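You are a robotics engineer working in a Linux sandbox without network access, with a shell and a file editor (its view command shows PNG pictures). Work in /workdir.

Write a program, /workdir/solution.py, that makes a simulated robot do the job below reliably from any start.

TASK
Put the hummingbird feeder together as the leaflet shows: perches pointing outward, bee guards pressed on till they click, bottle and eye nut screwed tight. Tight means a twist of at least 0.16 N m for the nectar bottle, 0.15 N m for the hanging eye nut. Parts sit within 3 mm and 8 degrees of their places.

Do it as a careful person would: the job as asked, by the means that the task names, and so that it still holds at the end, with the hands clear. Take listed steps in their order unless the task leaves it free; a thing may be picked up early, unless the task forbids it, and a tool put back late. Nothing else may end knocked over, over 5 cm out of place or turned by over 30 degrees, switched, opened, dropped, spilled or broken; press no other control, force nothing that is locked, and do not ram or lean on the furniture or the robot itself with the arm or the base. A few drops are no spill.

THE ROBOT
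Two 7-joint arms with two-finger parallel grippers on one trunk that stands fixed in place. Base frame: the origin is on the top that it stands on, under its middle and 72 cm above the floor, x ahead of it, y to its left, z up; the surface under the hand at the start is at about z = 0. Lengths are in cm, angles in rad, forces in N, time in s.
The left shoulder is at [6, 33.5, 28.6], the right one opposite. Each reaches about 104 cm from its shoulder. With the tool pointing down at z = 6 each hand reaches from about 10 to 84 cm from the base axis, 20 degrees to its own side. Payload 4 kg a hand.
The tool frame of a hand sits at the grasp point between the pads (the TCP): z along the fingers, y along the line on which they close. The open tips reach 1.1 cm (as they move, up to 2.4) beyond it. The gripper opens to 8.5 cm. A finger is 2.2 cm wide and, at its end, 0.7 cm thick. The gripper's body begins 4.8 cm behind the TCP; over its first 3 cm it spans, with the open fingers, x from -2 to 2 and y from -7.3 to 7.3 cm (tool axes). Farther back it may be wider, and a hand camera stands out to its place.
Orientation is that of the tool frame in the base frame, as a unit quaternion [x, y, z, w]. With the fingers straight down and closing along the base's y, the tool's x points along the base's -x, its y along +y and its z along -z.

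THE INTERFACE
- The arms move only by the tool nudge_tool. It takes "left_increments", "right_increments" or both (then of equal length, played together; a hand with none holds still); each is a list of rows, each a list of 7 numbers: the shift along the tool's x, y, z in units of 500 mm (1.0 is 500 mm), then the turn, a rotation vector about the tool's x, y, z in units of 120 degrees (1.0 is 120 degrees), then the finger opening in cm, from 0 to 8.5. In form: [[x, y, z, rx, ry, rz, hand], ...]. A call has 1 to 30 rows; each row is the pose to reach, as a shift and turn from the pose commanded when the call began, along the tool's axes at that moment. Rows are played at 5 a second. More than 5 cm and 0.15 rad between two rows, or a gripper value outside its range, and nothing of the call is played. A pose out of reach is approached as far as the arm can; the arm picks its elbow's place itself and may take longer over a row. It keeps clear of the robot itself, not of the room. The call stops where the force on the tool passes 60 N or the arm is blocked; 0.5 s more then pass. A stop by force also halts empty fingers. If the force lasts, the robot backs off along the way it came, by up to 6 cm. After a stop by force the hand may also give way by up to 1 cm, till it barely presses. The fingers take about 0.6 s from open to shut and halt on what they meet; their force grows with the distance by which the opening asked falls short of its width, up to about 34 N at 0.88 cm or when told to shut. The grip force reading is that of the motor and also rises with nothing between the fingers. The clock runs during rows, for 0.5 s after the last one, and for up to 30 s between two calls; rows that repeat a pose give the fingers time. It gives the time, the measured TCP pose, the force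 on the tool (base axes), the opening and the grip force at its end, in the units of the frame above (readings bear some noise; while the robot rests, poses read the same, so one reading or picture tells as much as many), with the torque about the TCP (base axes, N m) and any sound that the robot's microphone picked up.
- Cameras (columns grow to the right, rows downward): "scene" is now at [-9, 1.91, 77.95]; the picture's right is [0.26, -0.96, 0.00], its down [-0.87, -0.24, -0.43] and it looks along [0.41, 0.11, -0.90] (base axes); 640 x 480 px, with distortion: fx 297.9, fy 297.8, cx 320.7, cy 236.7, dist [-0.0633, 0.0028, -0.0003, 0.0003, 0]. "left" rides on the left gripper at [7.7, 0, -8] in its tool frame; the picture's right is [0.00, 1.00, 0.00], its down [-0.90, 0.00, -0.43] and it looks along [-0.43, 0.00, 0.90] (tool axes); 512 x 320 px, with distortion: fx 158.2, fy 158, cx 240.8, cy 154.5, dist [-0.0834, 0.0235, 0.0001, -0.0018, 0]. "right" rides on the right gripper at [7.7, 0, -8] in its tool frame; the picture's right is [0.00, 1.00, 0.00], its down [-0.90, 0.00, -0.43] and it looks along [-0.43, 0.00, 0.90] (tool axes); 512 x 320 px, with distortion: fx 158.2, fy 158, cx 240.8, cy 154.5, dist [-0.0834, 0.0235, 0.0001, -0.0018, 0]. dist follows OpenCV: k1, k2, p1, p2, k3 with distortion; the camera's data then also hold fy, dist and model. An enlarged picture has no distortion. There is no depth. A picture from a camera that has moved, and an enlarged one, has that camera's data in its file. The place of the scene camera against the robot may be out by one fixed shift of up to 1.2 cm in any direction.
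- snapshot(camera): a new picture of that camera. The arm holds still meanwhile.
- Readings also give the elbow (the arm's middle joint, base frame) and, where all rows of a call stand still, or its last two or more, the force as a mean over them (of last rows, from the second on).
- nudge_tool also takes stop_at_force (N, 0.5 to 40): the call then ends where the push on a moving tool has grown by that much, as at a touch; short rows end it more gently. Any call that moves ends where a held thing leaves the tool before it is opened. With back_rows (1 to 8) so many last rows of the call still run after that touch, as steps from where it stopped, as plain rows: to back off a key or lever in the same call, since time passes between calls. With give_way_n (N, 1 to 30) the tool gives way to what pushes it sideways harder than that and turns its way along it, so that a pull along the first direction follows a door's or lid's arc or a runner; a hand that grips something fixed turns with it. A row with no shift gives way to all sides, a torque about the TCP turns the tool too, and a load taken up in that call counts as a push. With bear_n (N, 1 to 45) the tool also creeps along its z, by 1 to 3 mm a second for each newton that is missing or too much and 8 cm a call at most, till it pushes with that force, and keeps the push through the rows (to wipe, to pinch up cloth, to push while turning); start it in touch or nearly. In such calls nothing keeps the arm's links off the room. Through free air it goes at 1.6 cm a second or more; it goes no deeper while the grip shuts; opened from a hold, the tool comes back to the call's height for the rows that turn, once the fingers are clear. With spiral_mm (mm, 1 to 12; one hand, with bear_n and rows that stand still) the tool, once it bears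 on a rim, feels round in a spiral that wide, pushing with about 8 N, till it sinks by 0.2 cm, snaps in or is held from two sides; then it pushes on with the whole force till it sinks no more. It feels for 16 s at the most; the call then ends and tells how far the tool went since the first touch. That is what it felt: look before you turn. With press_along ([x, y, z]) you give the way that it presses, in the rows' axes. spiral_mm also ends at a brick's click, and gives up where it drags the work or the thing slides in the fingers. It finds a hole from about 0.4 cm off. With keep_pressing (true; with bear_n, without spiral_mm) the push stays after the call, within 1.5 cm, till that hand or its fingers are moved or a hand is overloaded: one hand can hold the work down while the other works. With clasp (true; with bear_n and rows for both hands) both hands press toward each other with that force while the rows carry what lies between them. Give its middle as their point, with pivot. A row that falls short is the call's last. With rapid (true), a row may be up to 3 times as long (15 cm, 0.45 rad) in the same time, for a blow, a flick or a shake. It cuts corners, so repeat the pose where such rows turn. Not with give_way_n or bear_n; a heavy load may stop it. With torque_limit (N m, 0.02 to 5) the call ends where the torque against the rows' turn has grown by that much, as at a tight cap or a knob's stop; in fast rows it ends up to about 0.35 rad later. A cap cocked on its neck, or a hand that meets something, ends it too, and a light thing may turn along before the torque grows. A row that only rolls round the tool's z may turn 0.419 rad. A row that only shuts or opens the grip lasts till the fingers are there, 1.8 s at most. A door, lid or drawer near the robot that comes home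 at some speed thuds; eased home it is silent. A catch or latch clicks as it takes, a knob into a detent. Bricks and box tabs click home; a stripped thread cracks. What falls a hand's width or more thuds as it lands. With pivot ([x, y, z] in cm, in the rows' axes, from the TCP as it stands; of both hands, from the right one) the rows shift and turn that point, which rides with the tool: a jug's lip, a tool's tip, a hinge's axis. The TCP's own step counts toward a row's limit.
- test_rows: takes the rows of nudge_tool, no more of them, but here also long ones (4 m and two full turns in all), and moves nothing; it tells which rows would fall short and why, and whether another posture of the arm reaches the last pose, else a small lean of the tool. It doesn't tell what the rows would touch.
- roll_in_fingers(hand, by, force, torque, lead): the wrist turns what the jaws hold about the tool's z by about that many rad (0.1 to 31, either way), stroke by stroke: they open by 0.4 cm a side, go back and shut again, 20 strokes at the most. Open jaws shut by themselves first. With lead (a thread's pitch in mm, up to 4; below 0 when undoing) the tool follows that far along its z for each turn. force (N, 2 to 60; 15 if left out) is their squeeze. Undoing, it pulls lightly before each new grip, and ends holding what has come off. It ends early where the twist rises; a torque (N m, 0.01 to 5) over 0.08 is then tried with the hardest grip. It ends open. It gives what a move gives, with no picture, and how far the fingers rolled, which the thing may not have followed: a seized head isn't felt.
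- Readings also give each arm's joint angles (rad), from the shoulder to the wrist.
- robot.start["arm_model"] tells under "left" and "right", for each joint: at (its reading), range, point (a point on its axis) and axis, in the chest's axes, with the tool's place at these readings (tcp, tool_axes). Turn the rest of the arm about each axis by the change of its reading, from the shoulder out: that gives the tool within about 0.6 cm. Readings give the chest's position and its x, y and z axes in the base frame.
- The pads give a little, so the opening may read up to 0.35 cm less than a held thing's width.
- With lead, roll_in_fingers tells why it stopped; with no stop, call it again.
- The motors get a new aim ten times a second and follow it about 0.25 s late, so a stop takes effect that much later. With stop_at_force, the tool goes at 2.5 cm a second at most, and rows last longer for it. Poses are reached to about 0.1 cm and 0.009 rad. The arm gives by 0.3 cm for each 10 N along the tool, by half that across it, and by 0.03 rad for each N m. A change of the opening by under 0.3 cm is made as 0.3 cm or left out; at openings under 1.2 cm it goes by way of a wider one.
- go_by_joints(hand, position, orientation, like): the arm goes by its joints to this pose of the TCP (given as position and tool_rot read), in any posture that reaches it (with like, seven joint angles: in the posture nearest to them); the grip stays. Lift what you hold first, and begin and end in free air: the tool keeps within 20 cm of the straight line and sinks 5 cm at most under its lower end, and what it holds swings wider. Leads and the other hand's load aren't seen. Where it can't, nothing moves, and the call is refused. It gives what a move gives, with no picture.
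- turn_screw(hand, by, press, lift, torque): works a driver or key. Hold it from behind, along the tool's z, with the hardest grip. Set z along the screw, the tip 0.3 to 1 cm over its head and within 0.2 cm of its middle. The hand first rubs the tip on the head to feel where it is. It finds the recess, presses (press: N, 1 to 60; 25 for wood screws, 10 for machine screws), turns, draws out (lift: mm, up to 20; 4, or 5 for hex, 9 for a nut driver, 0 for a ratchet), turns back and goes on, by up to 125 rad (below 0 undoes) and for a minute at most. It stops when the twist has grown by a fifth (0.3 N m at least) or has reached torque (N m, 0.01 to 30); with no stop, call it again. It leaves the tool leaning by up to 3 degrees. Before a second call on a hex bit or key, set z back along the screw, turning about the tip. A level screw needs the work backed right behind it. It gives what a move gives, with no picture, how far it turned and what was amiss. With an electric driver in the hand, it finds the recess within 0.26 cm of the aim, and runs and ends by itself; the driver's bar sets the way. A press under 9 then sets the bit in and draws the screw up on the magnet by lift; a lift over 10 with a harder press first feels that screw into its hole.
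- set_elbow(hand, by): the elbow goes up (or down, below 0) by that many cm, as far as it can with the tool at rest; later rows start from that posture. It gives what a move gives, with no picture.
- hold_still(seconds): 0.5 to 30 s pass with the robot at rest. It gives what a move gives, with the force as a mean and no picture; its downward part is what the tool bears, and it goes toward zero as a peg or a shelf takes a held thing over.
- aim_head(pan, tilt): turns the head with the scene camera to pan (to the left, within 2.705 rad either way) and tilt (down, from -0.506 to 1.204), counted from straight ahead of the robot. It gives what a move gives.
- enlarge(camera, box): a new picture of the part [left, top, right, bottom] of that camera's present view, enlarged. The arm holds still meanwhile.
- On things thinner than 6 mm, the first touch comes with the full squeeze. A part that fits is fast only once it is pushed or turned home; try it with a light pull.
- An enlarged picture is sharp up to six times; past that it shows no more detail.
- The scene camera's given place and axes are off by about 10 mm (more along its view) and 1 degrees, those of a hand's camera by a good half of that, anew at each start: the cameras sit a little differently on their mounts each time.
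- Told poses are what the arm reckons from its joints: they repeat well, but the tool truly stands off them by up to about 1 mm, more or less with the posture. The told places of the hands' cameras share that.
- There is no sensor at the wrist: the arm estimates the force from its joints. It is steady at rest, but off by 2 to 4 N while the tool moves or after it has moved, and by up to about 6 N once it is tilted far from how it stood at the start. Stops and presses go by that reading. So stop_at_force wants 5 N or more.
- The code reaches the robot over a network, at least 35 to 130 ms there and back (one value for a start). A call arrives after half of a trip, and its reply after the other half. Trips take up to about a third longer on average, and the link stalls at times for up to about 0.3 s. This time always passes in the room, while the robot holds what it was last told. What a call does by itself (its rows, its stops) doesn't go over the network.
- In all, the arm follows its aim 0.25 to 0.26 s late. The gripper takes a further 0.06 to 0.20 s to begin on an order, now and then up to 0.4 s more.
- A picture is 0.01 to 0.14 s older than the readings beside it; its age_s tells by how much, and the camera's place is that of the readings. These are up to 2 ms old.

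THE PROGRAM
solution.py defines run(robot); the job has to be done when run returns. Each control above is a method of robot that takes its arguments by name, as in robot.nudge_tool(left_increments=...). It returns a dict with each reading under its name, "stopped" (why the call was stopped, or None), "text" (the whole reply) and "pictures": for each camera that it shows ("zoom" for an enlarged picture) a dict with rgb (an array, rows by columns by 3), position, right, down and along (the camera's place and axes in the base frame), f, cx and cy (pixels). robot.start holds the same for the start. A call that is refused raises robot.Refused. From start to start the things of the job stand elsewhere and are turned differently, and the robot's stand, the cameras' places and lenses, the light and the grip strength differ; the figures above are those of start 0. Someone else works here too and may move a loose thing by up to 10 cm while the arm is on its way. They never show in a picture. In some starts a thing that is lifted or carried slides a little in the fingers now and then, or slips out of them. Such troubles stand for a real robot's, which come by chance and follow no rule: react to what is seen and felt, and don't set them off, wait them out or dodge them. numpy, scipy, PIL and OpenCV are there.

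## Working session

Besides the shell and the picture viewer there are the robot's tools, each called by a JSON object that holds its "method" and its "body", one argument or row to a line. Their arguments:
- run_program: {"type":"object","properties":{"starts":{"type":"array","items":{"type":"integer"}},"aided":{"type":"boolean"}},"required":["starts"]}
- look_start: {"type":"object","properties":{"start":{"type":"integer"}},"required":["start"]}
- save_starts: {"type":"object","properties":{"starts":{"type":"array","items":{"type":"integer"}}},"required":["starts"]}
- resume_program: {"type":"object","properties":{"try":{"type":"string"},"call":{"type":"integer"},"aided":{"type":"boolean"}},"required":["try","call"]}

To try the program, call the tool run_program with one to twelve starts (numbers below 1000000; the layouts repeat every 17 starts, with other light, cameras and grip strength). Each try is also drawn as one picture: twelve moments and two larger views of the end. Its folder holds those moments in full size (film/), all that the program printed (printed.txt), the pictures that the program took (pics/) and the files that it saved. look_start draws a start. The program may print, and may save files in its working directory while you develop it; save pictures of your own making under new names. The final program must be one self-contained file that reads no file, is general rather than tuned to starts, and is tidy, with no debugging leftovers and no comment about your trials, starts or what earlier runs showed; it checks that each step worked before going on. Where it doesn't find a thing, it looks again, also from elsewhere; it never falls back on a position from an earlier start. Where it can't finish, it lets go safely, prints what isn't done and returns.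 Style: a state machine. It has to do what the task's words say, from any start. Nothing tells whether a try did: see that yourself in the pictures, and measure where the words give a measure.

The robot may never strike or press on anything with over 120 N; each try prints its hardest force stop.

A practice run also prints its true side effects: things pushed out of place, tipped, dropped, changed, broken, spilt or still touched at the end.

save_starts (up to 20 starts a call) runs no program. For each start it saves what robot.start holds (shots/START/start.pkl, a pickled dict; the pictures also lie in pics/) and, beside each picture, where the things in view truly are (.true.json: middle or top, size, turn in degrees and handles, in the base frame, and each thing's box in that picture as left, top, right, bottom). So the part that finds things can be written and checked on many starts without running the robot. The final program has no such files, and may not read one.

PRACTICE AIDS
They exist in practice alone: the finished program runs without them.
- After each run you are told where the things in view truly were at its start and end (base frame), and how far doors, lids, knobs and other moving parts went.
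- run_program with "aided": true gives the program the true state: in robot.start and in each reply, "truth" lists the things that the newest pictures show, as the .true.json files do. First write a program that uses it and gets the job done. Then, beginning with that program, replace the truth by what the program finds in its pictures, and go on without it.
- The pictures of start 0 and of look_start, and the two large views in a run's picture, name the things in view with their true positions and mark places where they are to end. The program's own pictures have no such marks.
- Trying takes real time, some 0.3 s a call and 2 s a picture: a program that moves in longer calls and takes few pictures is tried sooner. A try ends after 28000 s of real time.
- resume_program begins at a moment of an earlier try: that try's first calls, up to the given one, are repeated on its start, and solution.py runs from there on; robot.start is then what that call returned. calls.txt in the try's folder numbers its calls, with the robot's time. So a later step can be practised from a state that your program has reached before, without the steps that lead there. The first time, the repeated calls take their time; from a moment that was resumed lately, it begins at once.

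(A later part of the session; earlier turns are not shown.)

```bash
cd /workdir && cat src/g_robot.py src/h_world.py
```

```text
# ---------------------------------------------------------------- the robot

BACK = 5.0
GIVE = 0.03
PARK = np.array([0.0, -0.1, 0.0, 1.0, 0.0, 1.5, 0.0])


class Arm:
    """One arm, its camera and what it holds."""

    def __init__(self, name, body, start):
        self.name, self.body, self.eye = name, body, Eye()
        self.chain = Chain(start["arm_model"][name], frame(np.transpose(start["chest axes"]), start["chest position"]))
        self.column = column_balls(self.chain)
        picture = start["pictures"][name]
        self.lens = np.array([[picture["f"], 0, picture["cx"]], [0, picture["fy"], picture["cy"]], [0, 0, 1]])
        self.distortion, self.size = np.array(picture["dist"], float), np.array(picture["rgb"].shape[1::-1])
        self.mount = inverse(self.pose) @ told_pose(picture)
        self.opening, self.load, self.hold, self.held_width = OPEN, None, None, 0.0
        self.home = PARK

    def read(self, key):
        return np.array(self.body.reading[f"{self.name}_{key}"], float)

    @property
    def q(self):
        return self.read("joint angles")

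    @property
    def pose(self):
        return frame(Rotation.from_quat(self.read("tool_rot")).as_matrix(), self.read("position"))

    @property
    def width(self):
        return round(float(np.clip(self.read("grip_width"), 0, OPEN)), 1)

    @property
    def other(self):
        return self.body.arms[1 - self.body.arms.index(self)]

    @property
    def twist(self):
        """The torque against a clockwise turn about the upright."""
        return self.read("ft_torque")[2]

    @property
    def parked(self):
        return self.is_at(self.parking(self.q))

    def parking(self, q):
        """The posture that has the arm out of the way, with the hand rolled as in another one."""
        return np.r_[self.home[:6], q[6]]

    def is_at(self, q):
        """Whether the arm stands in a posture, but for a little swivel."""
        points = self.chain.forward([self.q, q])[1]
        return norm(points[0] - points[1]).max() < 2.5 and np.abs(self.q - q)[3:].max() < 0.25

    def balls(self, q):
        tool, points, _ = self.chain.forward(q)
        return np.vstack([link_balls(points), moved_balls(tool, hand_balls(self.width))])

    def glide(self, poses, **options):
        """Moves the tool through poses; returns the last reply, which tells if it was stopped."""
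        for first in range(0, len(poses), 30):
            local = inverse(self.pose) @ np.array(poses[first:first + 30])
            rows = np.column_stack([local[:, :3, 3] / 50, rotvec(local[:, :3, :3]) / (2 * PI / 3),
                                    np.full(len(local), self.opening)])
            reply = self.body.call("nudge_tool", **{self.name + "_increments": rows.tolist()}, **options)
            if reply["stopped"]:
                break
        return reply

    def line(self, target, step=1.5, **options):
        return self.glide(between(self.pose, target, step), **options)

    def grip(self, opening):
        self.opening = float(np.clip(opening, 0, OPEN))
        self.glide([self.pose])

    def take(self, part, hold):
        """Notes a part as held, at a pose in the tool frame."""
        self.load, self.hold, self.held_width = part, hold, self.width

    @property
    def cargo(self):
        """The balls that stand for the load in the tool frame, in a list that is empty without a load."""
        return [moved_balls(self.hold, self.load.kind.balls)] if self.load else []

    @property
    def lost_load(self):
        return bool(self.load) and self.width < max(self.held_width - 0.35, 0.15)

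    def check_load(self):
        if self.lost_load:
            raise Trouble(f"the {self.load.kind.name} slipped out of the fingers")

    def measure_load(self, view, others):
        """Finds out from a view how the load sits in the fingers; tells whether it was seen."""
        load = self.load
        tool, tried = load.pose @ inverse(self.hold), []
        view = view.around(load.middle, load.solid.radius + 1.5, 60 / load.solid.radius + 20)
        for swivel in (0, 0.3, -0.3, 0.6, -0.6, 0.9, -0.9):
            trial = Thing(load.kind, tool @ turn_about(Y * swivel, Z * (tip_reach(self.width) - 0.4)) @ self.hold)
            trial.expect(HELD, tool[:3, :3])
            slide(view, trial, 0.8, others, level=False)
            if swivel or norm(trial.pose[:3, 3] - load.pose[:3, 3]) > 0.25:
                trial.expect(LOOSE, tool[:3, :3])
            fit([trial], [view], reaches_for(view, trial, 0.15), others)
            tried.append(trial)
            if trial.score > SURE:
                break
        best = max(tried, key=lambda trial: trial.score)
        if best.score > 0.38:
            load.pose, load.score, self.hold = best.pose, best.score, inverse(tool) @ best.pose
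        return best.score > 0.38

    def bear(self, force, poses=(), **options):
        """Pushes straight down with a force, standing still or moving through poses."""
        return self.glide(poses or [self.pose] * 5, bear_n=force, press_along=(-self.pose[2, :3]).tolist(), **options)

    def ease(self):
        """Takes the push off the tool."""
        self.line(shift(Z * GIVE * max(self.read("contact_force")[2], 0)) @ self.pose)

    def orbit(self, axis, by, step=0.14):
        """Poses that turn the tool clockwise, seen from above, about an upright axis."""
        return [turn_about(-Z * part, axis) @ self.pose for part in np.linspace(0, by, int(abs(by) / step) + 2)[1:]]

    def roll(self, by, step=0.4):
        """Poses that turn the tool about its own axis, clockwise as the hand sees it."""
        return [self.pose @ turn(Z * part) for part in np.linspace(0, by, int(abs(by) / step) + 2)[1:]]

    def rolled_since(self, pose):
        return (heading(inverse(pose) @ self.pose) + 0.5) % (2 * PI) - 0.5

    def release(self, opening):
        """Lets go of the load and backs off."""
        self.load.pose = self.pose @ self.hold
        self.load = None
        self.grip(opening)
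        self.line(self.pose @ shift(0, 0, -BACK), 1.0)

    def swing_to(self, q):
        """Goes to a posture by the joints or, if the robot will not do that, along the same way with the tool."""
        tool = self.chain.forward(q)[0]
        try:
            return self.body.call("go_by_joints", hand=self.name, position=tool[:3, 3].tolist(),
                                  orientation=Rotation.from_matrix(tool[:3, :3]).as_quat().tolist(), like=q.tolist())
        except Trouble:
            return self.glide(self.chain.forward(np.linspace(self.q, q, int(np.abs(q - self.q).max() / 0.03) + 2))[0][1:])

    def photograph(self, point, radius):
        """An enlarged view of the things within a radius of a point."""
        local = carry(inverse(self.pose @ self.mount @ self.eye.fix), point)
        pixel = cv2.projectPoints(local[None], np.zeros(3), np.zeros(3), self.lens, self.distortion)[0].ravel()
        half = np.clip(self.lens[0, 0] * radius / max(local[2], 1) / self.size[1], 1 / 12, 0.5) * self.size
        corner = np.clip(pixel - half, 0, self.size - 2 * half)
        picture = self.body.enlarge(self.name, np.r_[corner, corner + 2 * half])
        tool = told_pose(picture) @ inverse(self.mount)
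        if self.load:
            self.load.pose = tool @ self.hold
        return View(picture, self.eye, [(solid, tool) for solid in hand_screens(self.width)],
                    np.vstack([self.body.trunk, self.other.balls(self.other.q)]))


class Body:
    """The link to the robot, with its latest readings."""

    def __init__(self, robot):
        self.robot, self.reading, self.eye = robot, dict(robot.start), Eye(1.3, 0.017)
        self.pan, self.clicks = robot.start["head pan, tilt"][0], 0
        self.arms = [Arm(name, self, robot.start) for name in HANDS]
        self.trunk = np.vstack([MAST, *(arm.column for arm in self.arms)])

    def call(self, control, **arguments):
        try:
            reply = getattr(self.robot, control)(**arguments)
        except self.robot.Refused as refusal:
            raise Trouble(f"{control} was refused: {refusal}") from None
        self.reading.update(reply)
        self.clicks += any(sound in str(reply.get("heard")) for sound in ("snap", "click"))
        return reply

    def rest(self):
        self.call("hold_still", seconds=0.5)

    def enlarge(self, camera, box):
        return self.call("enlarge", camera=camera, box=[int(round(edge)) for edge in box])["pictures"]["zoom"]

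    def overview(self, aside=0.0):
        """The scene camera's whole view, put together from enlarged parts."""
        self.call("aim_head", pan=float(self.pan + aside), tilt=1.15)
        tiles = [self.enlarge("scene", (left, top, left + 224, top + 168)) for top in (0, 156, 312) for left in (0, 208, 416)]
        return View(stitch(tiles), self.eye, balls=np.vstack([self.trunk, *(arm.balls(arm.q) for arm in self.arms)]))


# ---------------------------------------------------------------- what is known about the table

CEILING = 105.0
FURNITURE = (LEAFLET, RACK, STAND)


def ball_room(balls, obstacles, limit):
    """For each ball its clearance from a set of balls, up to a limit."""
    centres, radii = balls[:, :3], balls[:, 3]
    outside = norm(np.clip(obstacles[:, :3], centres.min(axis=0), centres.max(axis=0)) - obstacles[:, :3])
    near = obstacles[outside < obstacles[:, 3] + radii.max() + limit]
    return (cdist(centres, near[:, :3]) - near[:, 3]).min(axis=1, initial=np.inf) - radii


def lies_over(upper, lower):
    """How many points of one thing lie straight above points of another."""
    above, below = upper.cloud, lower.cloud
    distance, nearest = cKDTree(below[:, :2]).query(above[:, :2], distance_upper_bound=0.6 * lower.kind.spacing)
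    hit = np.isfinite(distance)
    return np.sum(above[hit, 2] > below[nearest[hit], 2] + 0.1) * upper.kind.spacing ** 2


class World:
    """The table, the feeder as far as it is built, and the other things."""

    def __init__(self, trunk):
        self.trunk, self.table, self.wall, self.feeder, self.things = trunk, None, np.inf, [], []
        self.hints, self.cells, self.visits = [], np.zeros((0, 3)), np.zeros(0)

    @property
    def basin(self):
        return self.feeder[0]

    @property
    def loose(self):
        return [thing for thing in self.things if thing.kind in PARTS]

    def all_but(self, *things):
        return [thing for thing in (*self.feeder, *self.things) if thing not in things]

    def of(self, kind):
        return [thing for thing in self.things if thing.kind is kind]

    def set_table(self, table, leaflet, shoulders):
        """Takes the table with its y axis toward the wall, which is behind the leaflet."""
        if table.pose[:3, 1] @ leaflet.pose[:3, 0] < 0:
            table.pose = table.pose @ turn(Z * PI)
        self.table = table
        self.wall = max(TABLE_SIZE[1] / 2 - 1.5, carry(inverse(table.pose), shoulders)[:, 1].max() + 8.5)
        self.things = [leaflet] + [thing for thing in self.things if thing.kind is not LEAFLET]

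    def clearance(self, balls, obstacles, skip=(), limit=0.5, floor=1.0):
        """The least clearance of each set of balls from the room, the things and some other balls.

        Height above the table counts with the weight `floor`.
        """
        flat = balls.reshape(-1, 4)
        centres, radii = flat[:, :3], flat[:, 3]
        room = np.minimum(floor * (centres[:, 2] - radii - 0.1) + radii, CEILING - centres[:, 2])
        if self.table:
            local = carry(inverse(self.table.pose), centres)
            beyond = (np.abs(local[:, :2]) - TABLE_SIZE / 2).max(axis=1)
            room = np.minimum(room, np.maximum(20 - beyond, centres[:, 2] - 33))
            ahead = self.wall - local[:, 1] - radii
            room = np.minimum(room, np.maximum(6 * ahead, ahead) + radii)
        room = np.minimum(room - radii, ball_room(flat, obstacles, limit))
        low, high = centres.min(axis=0), centres.max(axis=0)
        for thing in self.all_but(*skip):
            reach = radii + thing.doubt + limit
            if norm(np.clip(thing.middle, low, high) - thing.middle) < thing.solid.radius + reach.max():
                room = np.minimum(room, thing.distance(centres, reach) - radii - thing.doubt)
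        return np.minimum(room.reshape(balls.shape[:-1]).min(axis=-1), limit)

    def riders(self, part):
        """The loose things that would be lifted with a part."""
        return [thing for thing in neighbours(self.loose, part.middle, part.solid.radius)
                if thing is not part and lies_over(thing, part) > max(0.4, lies_over(part, thing))]

    def in_sight(self, view, points, besides=None):
        """Which points a view shows."""
        points = np.atleast_2d(points)
        solids = [*shapes(self.all_but(besides)), *view.screens]
        return view.open_to(points) & ~hidden(view, view.local(points), solids)

    def track(self, view, thing, reach=0.5):
        """Refits a thing close to its known pose; tells whether it is still there."""
        others = neighbours(self.all_but(thing), thing.middle, thing.solid.radius + 8)
        near = view.around(thing.middle, thing.solid.radius + reach + 1, 60 / thing.solid.radius + 10)
        trial = Thing(thing.kind, thing.pose)
        slide(near, trial, reach, others)
        fit([trial.expect(SNUG)], [near], reaches_for(near, trial, 0.12), others)
        trial.score = rate(near, trial, others)
        if trial.score > 0.8 * GOOD:
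            thing.pose, thing.score, thing.doubt = trial.pose, trial.score, doubt_in(view, thing)
        return trial.score > 0.8 * GOOD

    def observe(self, view, kinds=BY_SIZE):
        """Brings what is known about the things up to date with a view."""
        if len(self.cells) and view.screens:
            self.visits += 0.5 * self.in_sight(view, self.cells) * (norm(self.cells - view.pose[:3, 3]) < 45)
        stale = []
        for thing in list(self.things):
            if thing.kind in kinds and self.in_sight(view, thing.cloud[::len(thing.solid.cloud) // 30], thing).mean() > 0.6:
                if thing.doubt > 0.3 or filled(view, thing, self.all_but(thing)) < 0.5:
                    stale.append(thing)
        self.things = [thing for thing in self.things if thing not in stale]
        self.hints = [(kind, spot) for kind, spot in self.hints if kind not in kinds or not self.in_sight(view, spot)[0]]
        for kind in kinds:
            for old in [thing for thing in stale if thing.kind is kind]:
                guesses = [old.pose] if kind in FURNITURE or old.doubt < 0.5 else []
                new = recognise(view, kind, old.middle, old.doubt + 0.4, self.all_but(), guesses, 3)
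                if new and new.score > GOOD and not clashes(new, self.all_but()):
                    old.pose, old.score, old.doubt = new.pose, new.score, doubt_in(view, new)
                    self.things.append(old)
                elif kind in FURNITURE:
                    self.things.append(old)
            if sum(thing.kind is kind for thing in self.feeder) < kind.count:
                found, odd = discover(view, kind, self.all_but(), self.table)
                self.hints += [(kind, spot) for spot in odd]
                self.admit(view, kind, [thing for thing in found if self.is_possible(thing)])

    def is_possible(self, thing):
        """Whether a thing would lie clear of the robot's trunk."""
        return ball_room(moved_balls(thing.pose, thing.kind.balls), self.trunk, 1).min() > -0.8

    def admit(self, view, kind, found):
        """Adds new things of a kind, and forgets the least certain ones if there are too many."""
        for thing in found:
            thing.doubt = doubt_in(view, thing)
        known = sorted(found + self.of(kind), key=lambda thing: (thing.failures > 1, thing.doubt, -thing.score))
        room = kind.count - sum(thing.kind is kind for thing in self.feeder)
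        self.things = [thing for thing in self.things if thing.kind is not kind] + known[:room]
        self.hints += [(kind, thing.middle) for thing in known[room:]]

    def refit_feeder(self, view, others, reach, spread):
        """The motion that takes the feeder to where a view shows it, and how well it fits there."""
        others = [*neighbours(self.things, self.basin.middle, 20), *others]
        trial = [Thing(thing.kind, thing.pose) for thing in self.feeder]
        outlines = [Outline(view, thing, [other for other in (*others, *trial) if other is not thing]) for thing in trial]
        guide = max(outlines, key=lambda outline: outline.weight.sum() * outline.thing.solid.radius ** 0.5)
        middle = carry(guide.thing.pose, guide.points).mean(axis=0) if len(guide.points) else guide.thing.middle
        moved = view.on_level(view.project(middle) + guide.best_shift(reach * view.scale(middle))[1], middle[2])
        displace(trial, shift(moved - middle))
        trial[0].expect(spread).belief = shift(*trial[0].pose[:2, 3], 0) @ turn(Z * heading(trial[0].pose))
        fit(trial[:1], [view], reaches_for(view, guide.thing, 0.15), others, riders=trial[1:])
        keyed = [thing for thing in trial if thing.kind.period and thing.kind is not COVER]
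        agreement = np.average([thing.score for thing in keyed], weights=[thing.seen + 1e-6 for thing in keyed])
        return trial[0].pose @ inverse(self.basin.pose), guide.thing.score, agreement

    def track_feeder(self, view, others=()):
        """Refits the feeder as a whole, close to its known pose; tells whether it is still there."""
        motion, score, agreement = self.refit_feeder(view, others, 0.6, FLAT)
        found = agreement > 0.37 and (score > 0.4 or len(self.feeder) > 6)
        if found:
            displace(self.feeder, motion)
        return found

    def find_feeder(self, view, others=()):
        """Looks for the feeder farther afield, should it have been moved; tells whether it is found."""
        if self.track_feeder(view, others):
            return True
        before, spots = self.basin.pose, grid(self.basin.middle, 14, 0.5)
        riders = [(thing.kind, (inverse(before) @ thing.pose).round(6)) for thing in self.feeder[1:]]
        basin = find_basin(view, spots[on_table(self.table, spots, 5)], [*self.things, *others], riders)
        if not basin or basin.score < 0.25:
            return False
        near = view.around(basin.middle, 14, 14)

        def merit(pose):
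            marks = [(kind.colour, carry(pose @ seat, kind.solid.cloud[::15])) for kind, seat in riders if seat[:2, 3].any()]
            return (sum(sample(near.stain(colour), near.project(points)[None]).mean() for colour, points in marks)
                    - 0.1 * gap(pose, before)[1])

        spins = np.arange(0, 120, 1 if len(riders) > 5 else 24) * PI / 60
        motion = max((basin.pose @ turn(Z * spin) for spin in spins), key=merit) @ inverse(before)
        displace(self.feeder, motion)
        if self.track_feeder(view, others):
            return True
        displace(self.feeder, inverse(motion))
        return False


def doubt_in(view, thing):
    """How far off a pose may be that was found in a view."""
    return 0.9 if not view.screens else 0.5 if view.scale(thing.middle) < 14 else 0.15
```

```bash
cd /workdir && cat src/i_plan.py
```

```text
# ---------------------------------------------------------------- planning

LIFT, MARGIN = 6.0, 2.0
GAPS = (0.3, 0.55, 0.9)
JOINT_WEIGHTS = np.array([1, 1, 1, 1, 1, 1, 0.35])


class Grasps:
    """Ways to hold a part, from records of a tool pose in its frame, a quality, a width, exactness and a family."""

    def __init__(self, records):
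        self.tools, self.quality, self.widths, self.exact, self.families = map(np.array, zip(*records))
        slant = angle(carry(self.tools, [(7.7, 0, -8)])[:, 0], Z)
        self.blindness = np.maximum(np.abs(slant - 32 * DEG) - 15 * DEG, 0)
        marks = np.array([[(x, y * (width / 2 + 1.05), tip_reach(width)) for x in (-1.1, 1.1) for y in (-1, 1)]
                          + [(0, 0, -11.6), (-4, 0, -10.8), (8.4, 0, -9.6)] for width in self.widths])
        self.marks = np.float32(marks @ np.swapaxes(self.tools[:, :3, :3], 1, 2) + self.tools[:, None, :3, 3])

    def screen(self, chain, poses, floor, index):
        """For part poses and grasps: whether the arm may reach with the hand above a floor, and the tool's lean."""
        tools = self.tools[index]
        heights = np.float32(poses[:, 2, :3]) @ self.marks[index].reshape(-1, 3).T
        heights = (heights.reshape(len(poses), len(index), 7) - np.float32([0, 0, 0, 0, 4.6, 2.2, 2.5])).min(axis=2)
        reached = chain.within_reach(carry(poses, tools[:, :3, 3] - chain.hand * tools[:, :3, 2]))
        lean = np.arccos(np.clip(-poses[:, 2, :3] @ tools[:, :3, 2].T, -1, 1))
        return reached & (heights + poses[:, 2, 3:] > floor + 0.16), lean


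def clear_of(kind, tools, width):
    """Which tool poses, given in a part's frame, leave the opened hand clear of it."""
    balls = moved_balls(tools, hand_balls(round(width + 2 * GAPS[0], 1))).reshape(-1, 4)
    room = Thing(kind, np.eye(4)).distance(balls[:, :3], balls[:, 3] + 0.2) - balls[:, 3]
    return room.reshape(len(tools), -1).min(axis=1) > 0.1


@functools.lru_cache(None)
def proper_grasps(kind):
    """The grasps in which the pads cover the places of one of a kind's grips."""
    sides, depths = (values.reshape(-1, 1) for values in np.meshgrid(
        np.arange(-0.9, 1.0, 0.3), (-0.1, 0.15, 0.3, 0.45, 0.6, 0.8, 1.1, 1.5, 2.0)))
    records = []
    for family, (grip, roll) in enumerate(itertools.product(kind.grips, np.arange(36) * 10 * DEG)):
        across = unit(cross(grip.axis, Z if abs(grip.axis[2]) < 0.99 else X))
        centre = frame(np.column_stack([across, grip.axis, cross(across, grip.axis)]), grip.places.mean(axis=0))
        centre, tip = centre @ turn(Y * roll), tip_reach(grip.width)
        tools = centre @ np.array([shift(side, 0, depth - tip) for side, depth in np.hstack([sides, depths])])
        places, cloud = carry(inverse(centre), grip.places), carry(inverse(centre), kind.solid.cloud)
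        inside = np.minimum(1.1 - np.abs(places[:, 0] - sides), depths - places[:, 2])
        quality = (0.8 * ramp(inside, -0.1, 0.25) + 0.2 * ramp(inside, 0.25, 0.9)).mean(axis=1)
        wider = cloud[np.abs(cloud[:, 1]) > grip.width / 2 + 0.12]
        astray = ((np.abs(wider[:, 0] - sides) < 1.2) & (np.abs(wider[:, 2] - depths + 1.9) < 2)).any(axis=1)
        records += [(tools[k], quality[k], grip.width, grip.exact, family)
                    for k in np.flatnonzero(clear_of(kind, tools, grip.width) & ~astray & (quality > 0.3))]
    return Grasps(records)


def rough_grasps(part):
    """The grasps that close level on whatever of a part, as it lies, comes between the pads."""
    cloud, records = part.cloud, []
    tips = thinned(cloud, part.solid.radius / 3) * (1, 1, 0) + Z * (max(cloud[:, 2].min(), 0) + 0.17)
    attitudes = itertools.product(np.arange(24) * PI / 12, np.arange(-72, 73, 12) * DEG)
    for family, (azimuth, lean) in enumerate(attitudes):
        for tip, back in itertools.product(thinned(tips, part.solid.radius / 3), (0, 0.4)):
            tool = shift(tip + Z * 1.1 * abs(np.sin(lean))) @ pointing(azimuth, lean) @ shift(0, 0, -back)
            x, y, z = carry(inverse(tool), cloud).T
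            margin = np.minimum(1.1 - np.abs(x), -z)[(np.abs(x) < 1.2) & (np.abs(z + 1.9) < 2)]
            y = y[(np.abs(x) < 1.2) & (np.abs(z + 1.9) < 2)]
            if len(y) and 0.4 < np.ptp(y) < OPEN - 2:
                width = round(np.ptp(y), 1)
                grip = min(margin[y < y.min() + 0.1].max(), margin[y > y.max() - 0.1].max())
                tool = inverse(part.pose) @ tool @ shift(0, y.min() + width / 2, -tip_reach(width))
                if grip > 0.1 and clear_of(part.kind, tool[None], width)[0]:
                    records.append((tool, min(grip / 0.6, 1.0), width, False, family))
    return Grasps(records)


class Goal:
    """Poses, any of which would do for a part; with `step`, they are seats on the feeder."""

    def __init__(self, poses, step=None, costs=0.0):
        self.poses, self.step, self.costs = np.array(poses), step, costs + np.zeros(len(poses))
        self.floor = self.poses[0, 2, 3] if step else 0.0
        self.lean = step.lean if step else PI / 2

    def way_up(self, tool, kind):
        """The corners of the way from the tool's pose at the goal to where it hovers before."""
        if not self.step:
            return [shift(Z * LIFT) @ tool]
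        above = shift(Z * (self.step.entry + 3)) @ tool
        return [above, shift(1.5 * Z - unit(tool[:3, 0] * (1, 1, 0)) * min(kind.girth + 1, 8)) @ above]


class Visit:
    """A call of the hand at a tool pose, with its postures backed off empty and raised with the part."""

    def __init__(self, tool, opening, backed, raised):
        self.tool, self.opening, self.backed, self.raised = tool, opening, backed, raised


class Plan:
    """How an arm takes a part to a goal. In a rough grasp the part may turn as the fingers shut."""

    def __init__(self, arm, grasp, width, goal, pick, place, rough=False):
        self.arm, self.grasp, self.width, self.rough = arm, grasp, width, rough
        self.goal, self.pick, self.place = goal, pick, place
        self.end = place.tool @ inverse(grasp)


def effort(chain, q, reference):
    """The cost of postures: the way there, and how awkward they are."""
    way, wrist = np.abs(q - reference) * JOINT_WEIGHTS, q[..., 5]
    return (way.max(axis=-1) + way.mean(axis=-1) + np.abs(q[..., 2]) + 0.3 * np.abs(q[..., 4])
            + 1.0 * (wrist * reference[5] < 0) + 1.2 * (wrist < 0) + 3 * np.maximum(0.3 - np.abs(wrist), 0)
            + 4 * np.maximum(0.3 - chain.slack(q), 0))


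def legs(a, b):
    """The corners of a joint move, in which the wrist passes through straight while the other joints rest."""
    if a[5] * b[5] >= 0:
        return [a, b]
    straight = a + (b - a) * a[5] / (a[5] - b[5])
    return [a, *(np.r_[straight[:5], np.clip(end[5], -0.3, 0.3), straight[6]] for end in (a, b)), b]


class Pilot:
    """Plans the arms' motions among the things, and moves them through free air."""

    def __init__(self, body, world):
        self.body, self.world, self.random = body, world, np.random.default_rng(0)
        self.misses = 0

    def room(self, arm, q, opening, load=(), skip=(), limit=0.5, other=None, floor=1.0):
        """The clearance of an arm's postures; `load` holds balls in the tool frame."""
        tools, points, _ = arm.chain.forward(q)
        hand = moved_balls(tools, np.vstack([hand_balls(round(opening, 1)), *load]))
        links, mate = link_balls(points), arm.other.balls(arm.other.home if other is None else other)
        upper = links[:, :7]
        folded = norm(hand[:, :, None, :3] - upper[:, None, :, :3]) - hand[:, :, None, 3] - upper[:, None, :, 3]
        lower = np.hstack([hand, links[:, 7:]])
        sheets = [(sheet.distance(links[..., :3], 10 + limit) - links[..., 3]).min(axis=1) - 2.5
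                  for sheet in self.world.of(LEAFLET)]
        return np.min([self.world.clearance(lower, np.vstack([self.body.trunk, mate]), skip, limit, floor),
                       self.world.clearance(upper, np.vstack([MAST, arm.other.column, mate]), skip, limit),
                       folded.min(axis=(1, 2)), *sheets], axis=0)

    def choose_homes(self):
        """Turns the arms' parking postures away from the wall as far as needed."""
        for arm in self.body.arms:
            homes = PARK + np.outer((0, 0.15, -0.15, 0.3, -0.3, 0.45, -0.45), np.eye(7)[0])
            rooms = [self.room(arm, home + np.outer(np.arange(-2, 4), np.eye(7)[6]), OPEN, limit=MARGIN).min() for home in homes]
            arm.home = homes[np.argmax(rooms)]

    def escapes(self, arm, q):
        """A posture, and some others above and behind it."""
        tool, result = arm.chain.forward(q)[0], [q]
        for height, back in ((7, 0), (0, 12), (14, 5), (30, 0)):
            path, able = arm.chain.follow(q, between(tool, shift(Z * height) @ tool @ shift(0, 0, -back), 3.5))
            result.append(path[-1] if able else q - np.eye(7)[1] * (height + back / 3) / 70)
        return result

    def detours(self, arm, start, goal):
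        """Postures by way of which the arm might get round obstacles, and what each costs extra."""
        folded = [PARK, (0, -0.5, 0, 1.9, 0, 1.5, 0), (0, -0.75, 0, 2.2, 0, 1.1, 0), (0, -0.8, 0, 1.5, 0, 1.5, 0)]
        scatter = np.random.default_rng(self.misses).normal(0, 0.4, (24, 7))
        shapes = np.vstack([folded, (start + goal) / 4 + PARK / 2 + scatter])
        q = np.repeat(shapes, 3, axis=0)
        q[:, [0, 6]] = np.tile(np.linspace(start, goal, 3)[:, [0, 6]], (len(shapes), 1))
        able = (arm.chain.slack(q) > 0.1) & (np.abs(q[:, 5]) > 0.3)
        return q[able], (np.arange(len(q)) >= 3 * len(folded))[able] * 1.5

    def route(self, arm, start, goal, opening, load=(), skip=(), other=None):
        """A short list of postures that leads to a goal by straight and free joint moves, if there is any."""
        def room(q):
            return self.room(arm, q, opening, load, skip, MARGIN + 0.1, other, floor=0.28)

        def free(q):
            away = cdist(arm.chain.forward(q)[0][:, :3, 3], tips)
            need = (np.maximum(tight, 0) - 0.25 + 0.13 * np.maximum(away - 4, 0)
                    + np.minimum(tight + 0.5 * np.maximum(away - 2, 0), 0))
            return room(q) >= np.minimum(need.min(axis=1), MARGIN)

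        @functools.lru_cache(None)
        def passable(first, second):
            corners = legs(nodes[first], nodes[second])
            q = np.vstack([np.linspace(a, b, int(np.abs(b - a).max() / 0.025) + 2) for a, b in zip(corners, corners[1:])])
            return free(q[::8]).all() and free(q).all()

        ends = np.array([start, goal])
        tight, tips = room(ends), arm.chain.forward(ends)[0][:, :3, 3]
        far, extra = self.detours(arm, start, goal)
        able = free(far)
        nodes = np.vstack([*self.escapes(arm, start), *self.escapes(arm, goal), far[able]])
        extra = np.r_[np.zeros(10), extra[able]] + bool(load) * arm.chain.forward(nodes)[0][:, 2, 3] / 60
        costs = 0.3 + (np.abs(nodes[:, None] - nodes) * JOINT_WEIGHTS).max(axis=-1) + (nodes[:, None, 5] * nodes[:, 5] < 0) + extra
        for _ in range(250):
            chain, before = [5], dijkstra(costs, indices=0, return_predecessors=True)[1]
            while chain[0] > 0:
                chain.insert(0, before[chain[0]])
            if chain[0] < 0:
                break
            blocked = next((pair for pair in zip(chain, chain[1:]) if not passable(*pair)), None)
            if not blocked:
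                return [start] + [q for a, b in zip(chain, chain[1:]) for q in legs(nodes[a], nodes[b])[1:]]
            costs[blocked] = costs[blocked[::-1]] = np.inf
        return None

    def pieces(self, arm, a, b):
        """Splits a joint move until the tool keeps near the straight line of each piece."""
        tips = arm.chain.forward(np.linspace(a, b, 9))[0][:, :3, 3]
        if norm(tips - np.linspace(tips[0], tips[-1], 9)).max() < 13 and tips[:, 2].min() > tips[[0, -1], 2].min() - 3:
            return [b]
        return self.pieces(arm, a, (a + b) / 2) + self.pieces(arm, (a + b) / 2, b)

    def travel(self, arm, goal):
        """Takes an arm to a posture; tells whether there was a way."""
        for _ in range(3):
            route = self.route(arm, arm.q, goal, arm.width, arm.cargo, other=arm.other.q)
            if route is None:
                break
            for q in [q for a, b in zip(route, route[1:]) for q in self.pieces(arm, a, b)]:
                stopped = np.abs(arm.q - q).max() > 0.005 and arm.swing_to(q)["stopped"]
                if stopped or arm.lost_load:
                    raise Trouble(f"the {arm.name} arm was stopped on its way: {stopped}")
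                if not arm.is_at(q):
                    break
            else:
                return True
        return np.less(gap(arm.pose, arm.chain.forward(goal)[0]), (0.6, 0.05)).all()

    def reach(self, arm, goal):
        """Takes an arm to a posture, by way of its parking place if need be."""
        if not (self.travel(arm, goal) or self.travel(arm, arm.parking(goal)) and self.travel(arm, goal)):
            self.misses += 1
            raise Trouble(f"the {arm.name} arm finds no way to its goal")

    def park(self, arm):
        if not arm.parked:
            self.reach(arm, arm.parking(arm.q))

    def go(self, arm, goal):
        self.park(arm.other)
        self.reach(arm, goal)

    def face(self, arm, point, earlier=(), besides=()):
        """Takes a hand's camera to a good view of a point, unlike the earlier camera poses; tells if it did."""
        self.park(arm.other)
        sight = np.array([-np.sin(12 * DEG), 0, np.cos(12 * DEG)])
        choices = list(itertools.product((24, 31, 40, 52), np.arange(12) * PI / 6, np.array([-62, -48, -35, -12, 10, 30]) * DEG))
        tools = np.array([shift(point) @ pointing(azimuth, lean) @ shift(-distance * sight - arm.mount[:3, 3])
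                          for distance, azimuth, lean in choices])
        distance, _, lean = np.transpose(choices)
        cameras = tools @ arm.mount
        cost = (distance - 24) / 8 + np.abs(np.abs(lean + 12 * DEG) - 23 * DEG) * 2
        for camera in earlier:
            cost += 2 * np.exp(-(angle(cameras[:, :3, 0], camera[:3, 0]) / 1.2) ** 2)
            cost += 2 * np.exp(-(angle(cameras[:, :3, 3] - point, camera[:3, 3] - point) / 0.4) ** 2)
        line = point + unit(cameras[:, None, :3, 3] - point) * np.r_[2.5:10:1.0, 10:24:2.0][:, None]
        blocked = self.world.clearance(np.pad(line, ((0, 0), (0, 0), (0, 1)), constant_values=0.5), self.body.trunk, besides) < 0
        index, q = arm.chain.postures(tools, (0.0, 0.6, -0.6))
        order = np.argsort((cost + 5 * blocked)[index] + 0.6 * effort(arm.chain, q, arm.q))
        free = (k for batch in np.array_split(order, len(order) // 20 + 1) if len(batch)
                for k in batch[self.room(arm, q[batch], arm.width, arm.cargo, limit=3) > 2.5])
        return any(self.travel(arm, q[k]) for k in itertools.islice(free, 6))

    def leeway(self, arm, q, axis, opening, skip):
        """How far the tool can turn from a posture about an upright axis: counter-clockwise and clockwise."""
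        tool, spans = arm.chain.forward(q)[0], []
        for way in (Z, -Z):
            path = arm.chain.follow(q, [turn_about(way * a, axis) @ tool for a in np.arange(1, 36) * 0.15])[0]
            free = (self.room(arm, path, opening, skip=skip) > -0.05) & (arm.chain.slack(path) > 0.03) & (np.abs(path[:, 6]) < 2.75)
            spans.append(0.15 * np.cumprod(free).sum())
        return spans

    def stand_over(self, arms, tools, opening, skip, rise, turning=0.0):
        """Takes a hand to a height over one of the tool poses, with room for turning; returns the arm and that pose."""
        for arm in arms:
            index, q = arm.chain.postures(tools, (0.0, 0.45, -0.45))
            raised, able = arm.chain.follow(q, [shift(Z * rise * share) @ np.array(tools)[index] for share in (0.3, 0.6, 1)])
            for k in np.argsort(effort(arm.chain, q, arm.q) + 0.5 * bool(turning) * arm.chain.sense[6] * q[:, 6])[:12]:
                if (able[k] and self.room(arm, np.vstack([q[k], raised[:, k]]), opening, skip=skip).min() > -0.05
                        and (not turning or sum(self.leeway(arm, q[k], tools[0][:3, 3], opening, skip)) > turning)):
                    arm.grip(opening)
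                    self.go(arm, raised[-1, k])
                    return arm, tools[index[k]]
        raise Trouble("no hand can stand over the feeder")

    def widest_gaps(self, tools, widths, skip):
        """For each tool pose the widest free gap between pad and part, or 0 if there is none."""
        gaps, index = np.zeros(len(tools)), np.arange(len(tools))
        for gap in GAPS:
            if len(index):
                balls = np.array([moved_balls(tools[k], hand_balls(round(widths[k] + 2 * gap, 1))) for k in index])
                index = index[self.world.clearance(balls, self.body.trunk, skip, 0.1) > 0]
                gaps[index] = gap
        return gaps

    def visit(self, arm, tool, width, gap, load, way_up, skip, reference):
        """The best visit to a tool pose, if there is any."""
        chain, opening = arm.chain, max(width + 2 * gap, 1.3)
        q = chain.postures([tool])[1]
        if not len(q):
            return None
        backed, able = chain.follow(q, between(tool, tool @ shift(0, 0, -BACK), 1.25))
        raised, fit_to = chain.follow(q, [pose for a, b in zip([tool, *way_up], way_up) for pose in between(a, b, 1.25)])
        for k in np.argsort(effort(chain, q, reference)):
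            if (able[k] and fit_to[k] and self.room(arm, np.vstack([q[k], backed[:, k]]), opening, skip=skip).min() > -0.05
                    and self.room(arm, raised[:, k], width, skip=skip).min() > -0.05
                    and self.room(arm, raised[-3:, k], width, [load], skip).min() > 0):
                return Visit(tool, opening, backed[-1, k], raised[-1, k])
        return None

    def placing(self, arm, kind, grasp, width, goal, skip, reference):
        """The best visit that takes a part in a given grasp to a goal, if there is any."""
        tools = goal.poses @ grasp
        lean = angle(tools[:, :3, 2], -Z)
        able = (lean < goal.lean) & arm.chain.within_reach(tools[:, :3, 3] - arm.chain.hand * tools[:, :3, 2])
        able &= moved_balls(tools, finger_balls(width))[..., 2].min(axis=1) > goal.floor + 0.45
        cost = 0.6 * lean ** 3 + goal.costs + 0.03 * angle(tools[:, :3, 0], arm.chain.forward(reference)[0][:3, 0])
        tools = tools[able][np.argsort(cost[able])[:32]]
        gaps, load = self.widest_gaps(tools, np.full(len(tools), width), skip), moved_balls(inverse(grasp), kind.balls)
        visits = (self.visit(arm, tools[k], width, gaps[k], load, goal.way_up(tools[k], kind), skip, reference)
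                  for k in np.flatnonzero(gaps)[:5])
        return next(filter(None, visits), None)

    def transfer(self, arm, part, goal, skip=(), rough=None):
        """A plan for an arm to take a part to a goal with one proper grasp, or one of some rough ones, if there is any."""
        kind, start, skip = part.kind, part.pose, (part, *skip)
        rolls = not rough and kind.period < FIFTH and abs(start[2, 2]) < 0.95
        grasps, spin = rough or proper_grasps(kind), turn(Z * np.arctan2(start[2, 1], start[2, 0]) * rolls)
        index = np.flatnonzero(grasps.exact | (goal.step is None))
        able, lean = grasps.screen(arm.chain, (start @ spin)[None], max(part.cloud[:, 2].min(), -0.05), index)
        index = index[able[0]]
        score = grasps.quality[index] + 0.1 * grasps.exact[index] - 0.1 * lean[able] - 0.4 * lean[able] ** 3
        score -= grasps.blindness[index] * bool(goal.step)
        able, lean = grasps.screen(arm.chain, goal.poses @ spin, goal.floor, index)
        picks = start @ spin @ grasps.tools[index]
        score += np.where(able & (lean < goal.lean), -0.1 * lean - 0.6 * lean ** 3 - goal.costs[:, None], -np.inf).max(axis=0)
        score -= 0.02 * angle(picks[:, :3, 0], arm.pose[:3, 0])
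        widths, families, failures = grasps.widths[index], grasps.families[index], collections.Counter()
        score += self.random.uniform(0, min(0.02 + 0.12 * part.failures, 0.6), grasps.families.max() + 1)[families]
        order = np.argsort(-score)[:min(np.isfinite(score).sum(), 3000)]
        for batch in np.array_split(order, len(order) // 150 + 1):
            gaps = self.widest_gaps(picks[batch], widths[batch], skip)
            for k, gap in sorted(zip(batch, gaps), key=lambda pair: -score[pair[0]] - 0.3 * pair[1]):
                if not gap or failures[families[k]] >= 10 or len(failures) > 40 or failures["route"] > 5:
                    continue
                grasp = spin @ grasps.tools[index[k]]
                load = moved_balls(inverse(grasp), kind.balls)
                pick = self.visit(arm, picks[k], widths[k], gap, load, [shift(Z * LIFT) @ picks[k]], skip, arm.q)
                place = pick and self.placing(arm, kind, grasp, widths[k], goal, skip, pick.raised)
                if (place and self.route(arm, arm.parking(pick.backed), pick.backed, pick.opening, skip=skip[1:])
                        and self.route(arm, pick.raised, place.raised, widths[k], [load], skip)):
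                    return Plan(arm, grasp, widths[k], goal, pick, place, bool(rough))
                failures[families[k]] += 10 if place else 2 if pick else 5
                failures["route"] += bool(place)
        return None

    def in_the_way(self, plan, part):
        """The loose things that a plan would touch."""
        balls = np.vstack([moved_balls(visit.tool @ shift(0, 0, -back), hand_balls(round(visit.opening, 1)))
                           for visit in (plan.pick, plan.place) for back in (0, BACK)]
                          + [moved_balls(plan.end, part.kind.balls)])
        return [thing for thing in self.world.loose if thing is not part
                and (thing.distance(balls[:, :3], balls[:, 3] + 1) - balls[:, 3]).min() < thing.doubt]

    def clear_spots(self, arm, part, count=2):
        """Places on the table with room all round, where this arm and, if possible, the other one can work."""
        spots = grid((35, 0), 66, 3)
        spots = spots[on_table(self.world.table, spots, 10) & (norm(spots - self.world.basin.middle) > 19 + part.solid.radius)]
        balls = np.column_stack([spots[:, :2], np.full(len(spots), 13.0), np.zeros(len(spots))])
        room = np.min([ball_room(balls, self.body.trunk, 20) - 5]
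                      + [thing.distance(spots, 20.0) - 6 * (thing.kind is LEAFLET) for thing in self.world.all_but(part)]
                      + [norm(spots - spot) + 1 for _, spot in self.world.hints], axis=0) - part.solid.radius
        strain = [np.maximum(np.abs(norm(spots[:, :2] - one.chain.shoulder[:2]) - 50) - 10, 0) for one in (arm, arm.other)]
        cost = (0.3 * strain[0] + 0.1 * strain[1] + 0.03 * norm(spots - self.world.basin.middle)
                + 0.5 * np.maximum(10 - room, 0) + 50 * (room < 2.5) + self.random.uniform(0, 0.5, len(spots)))
        chosen = []
        for _ in range(count):
            chosen.append(spots[cost.argmin()])
            cost[norm(spots - chosen[-1]) < 9] = np.inf
        return chosen

    def resting_places(self, arm, part):
        """Goals that lay a part in a clear spot: in its handiest rest, tipped from that more and more, or as it is.

        Turning it over brings the hand's camera underneath, so that it has to be let go a little higher.
        """
        kind, spots = part.kind, self.clear_spots(arm, part)
        over = [(kind.drops[-1], (2.7, 3.4))] if kind.drops and part.pose[2, 2] < -0.5 else []
        for lies, heights in (*((lies, (0, 0.7)) for lies in kind.drops), *over, ([kind.at_rest(part.pose)[0]], (0, 0.7))):
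            lies = [kind.lowered(shift(-carry(lie, kind.solid.middle)) @ lie) for lie in lies]
            poses = [shift(spot) @ turn(Z * yaw) @ lie for spot in spots for yaw in np.arange(8) * PI / 4 for lie in lies]
            yield Goal([shift(Z * height) @ pose for height in heights for pose in poses], costs=np.repeat([0, 0.35], len(poses)))

    def set_aside(self, arms, part, skip=(), rough=False):
        """A plan that lays a part in a clear spot, the handiest way up that can be had."""
        goals, grasps = [list(self.resting_places(arm, part)) for arm in arms], rough and rough_grasps(part)
        tries = [(arm, goal) for rank in list(zip(*goals))[-1 if rough else 0:] for arm, goal in zip(arms, rank)]
        return next(filter(None, (self.transfer(arm, part, goal, skip, grasps) for arm, goal in tries)), None)
```

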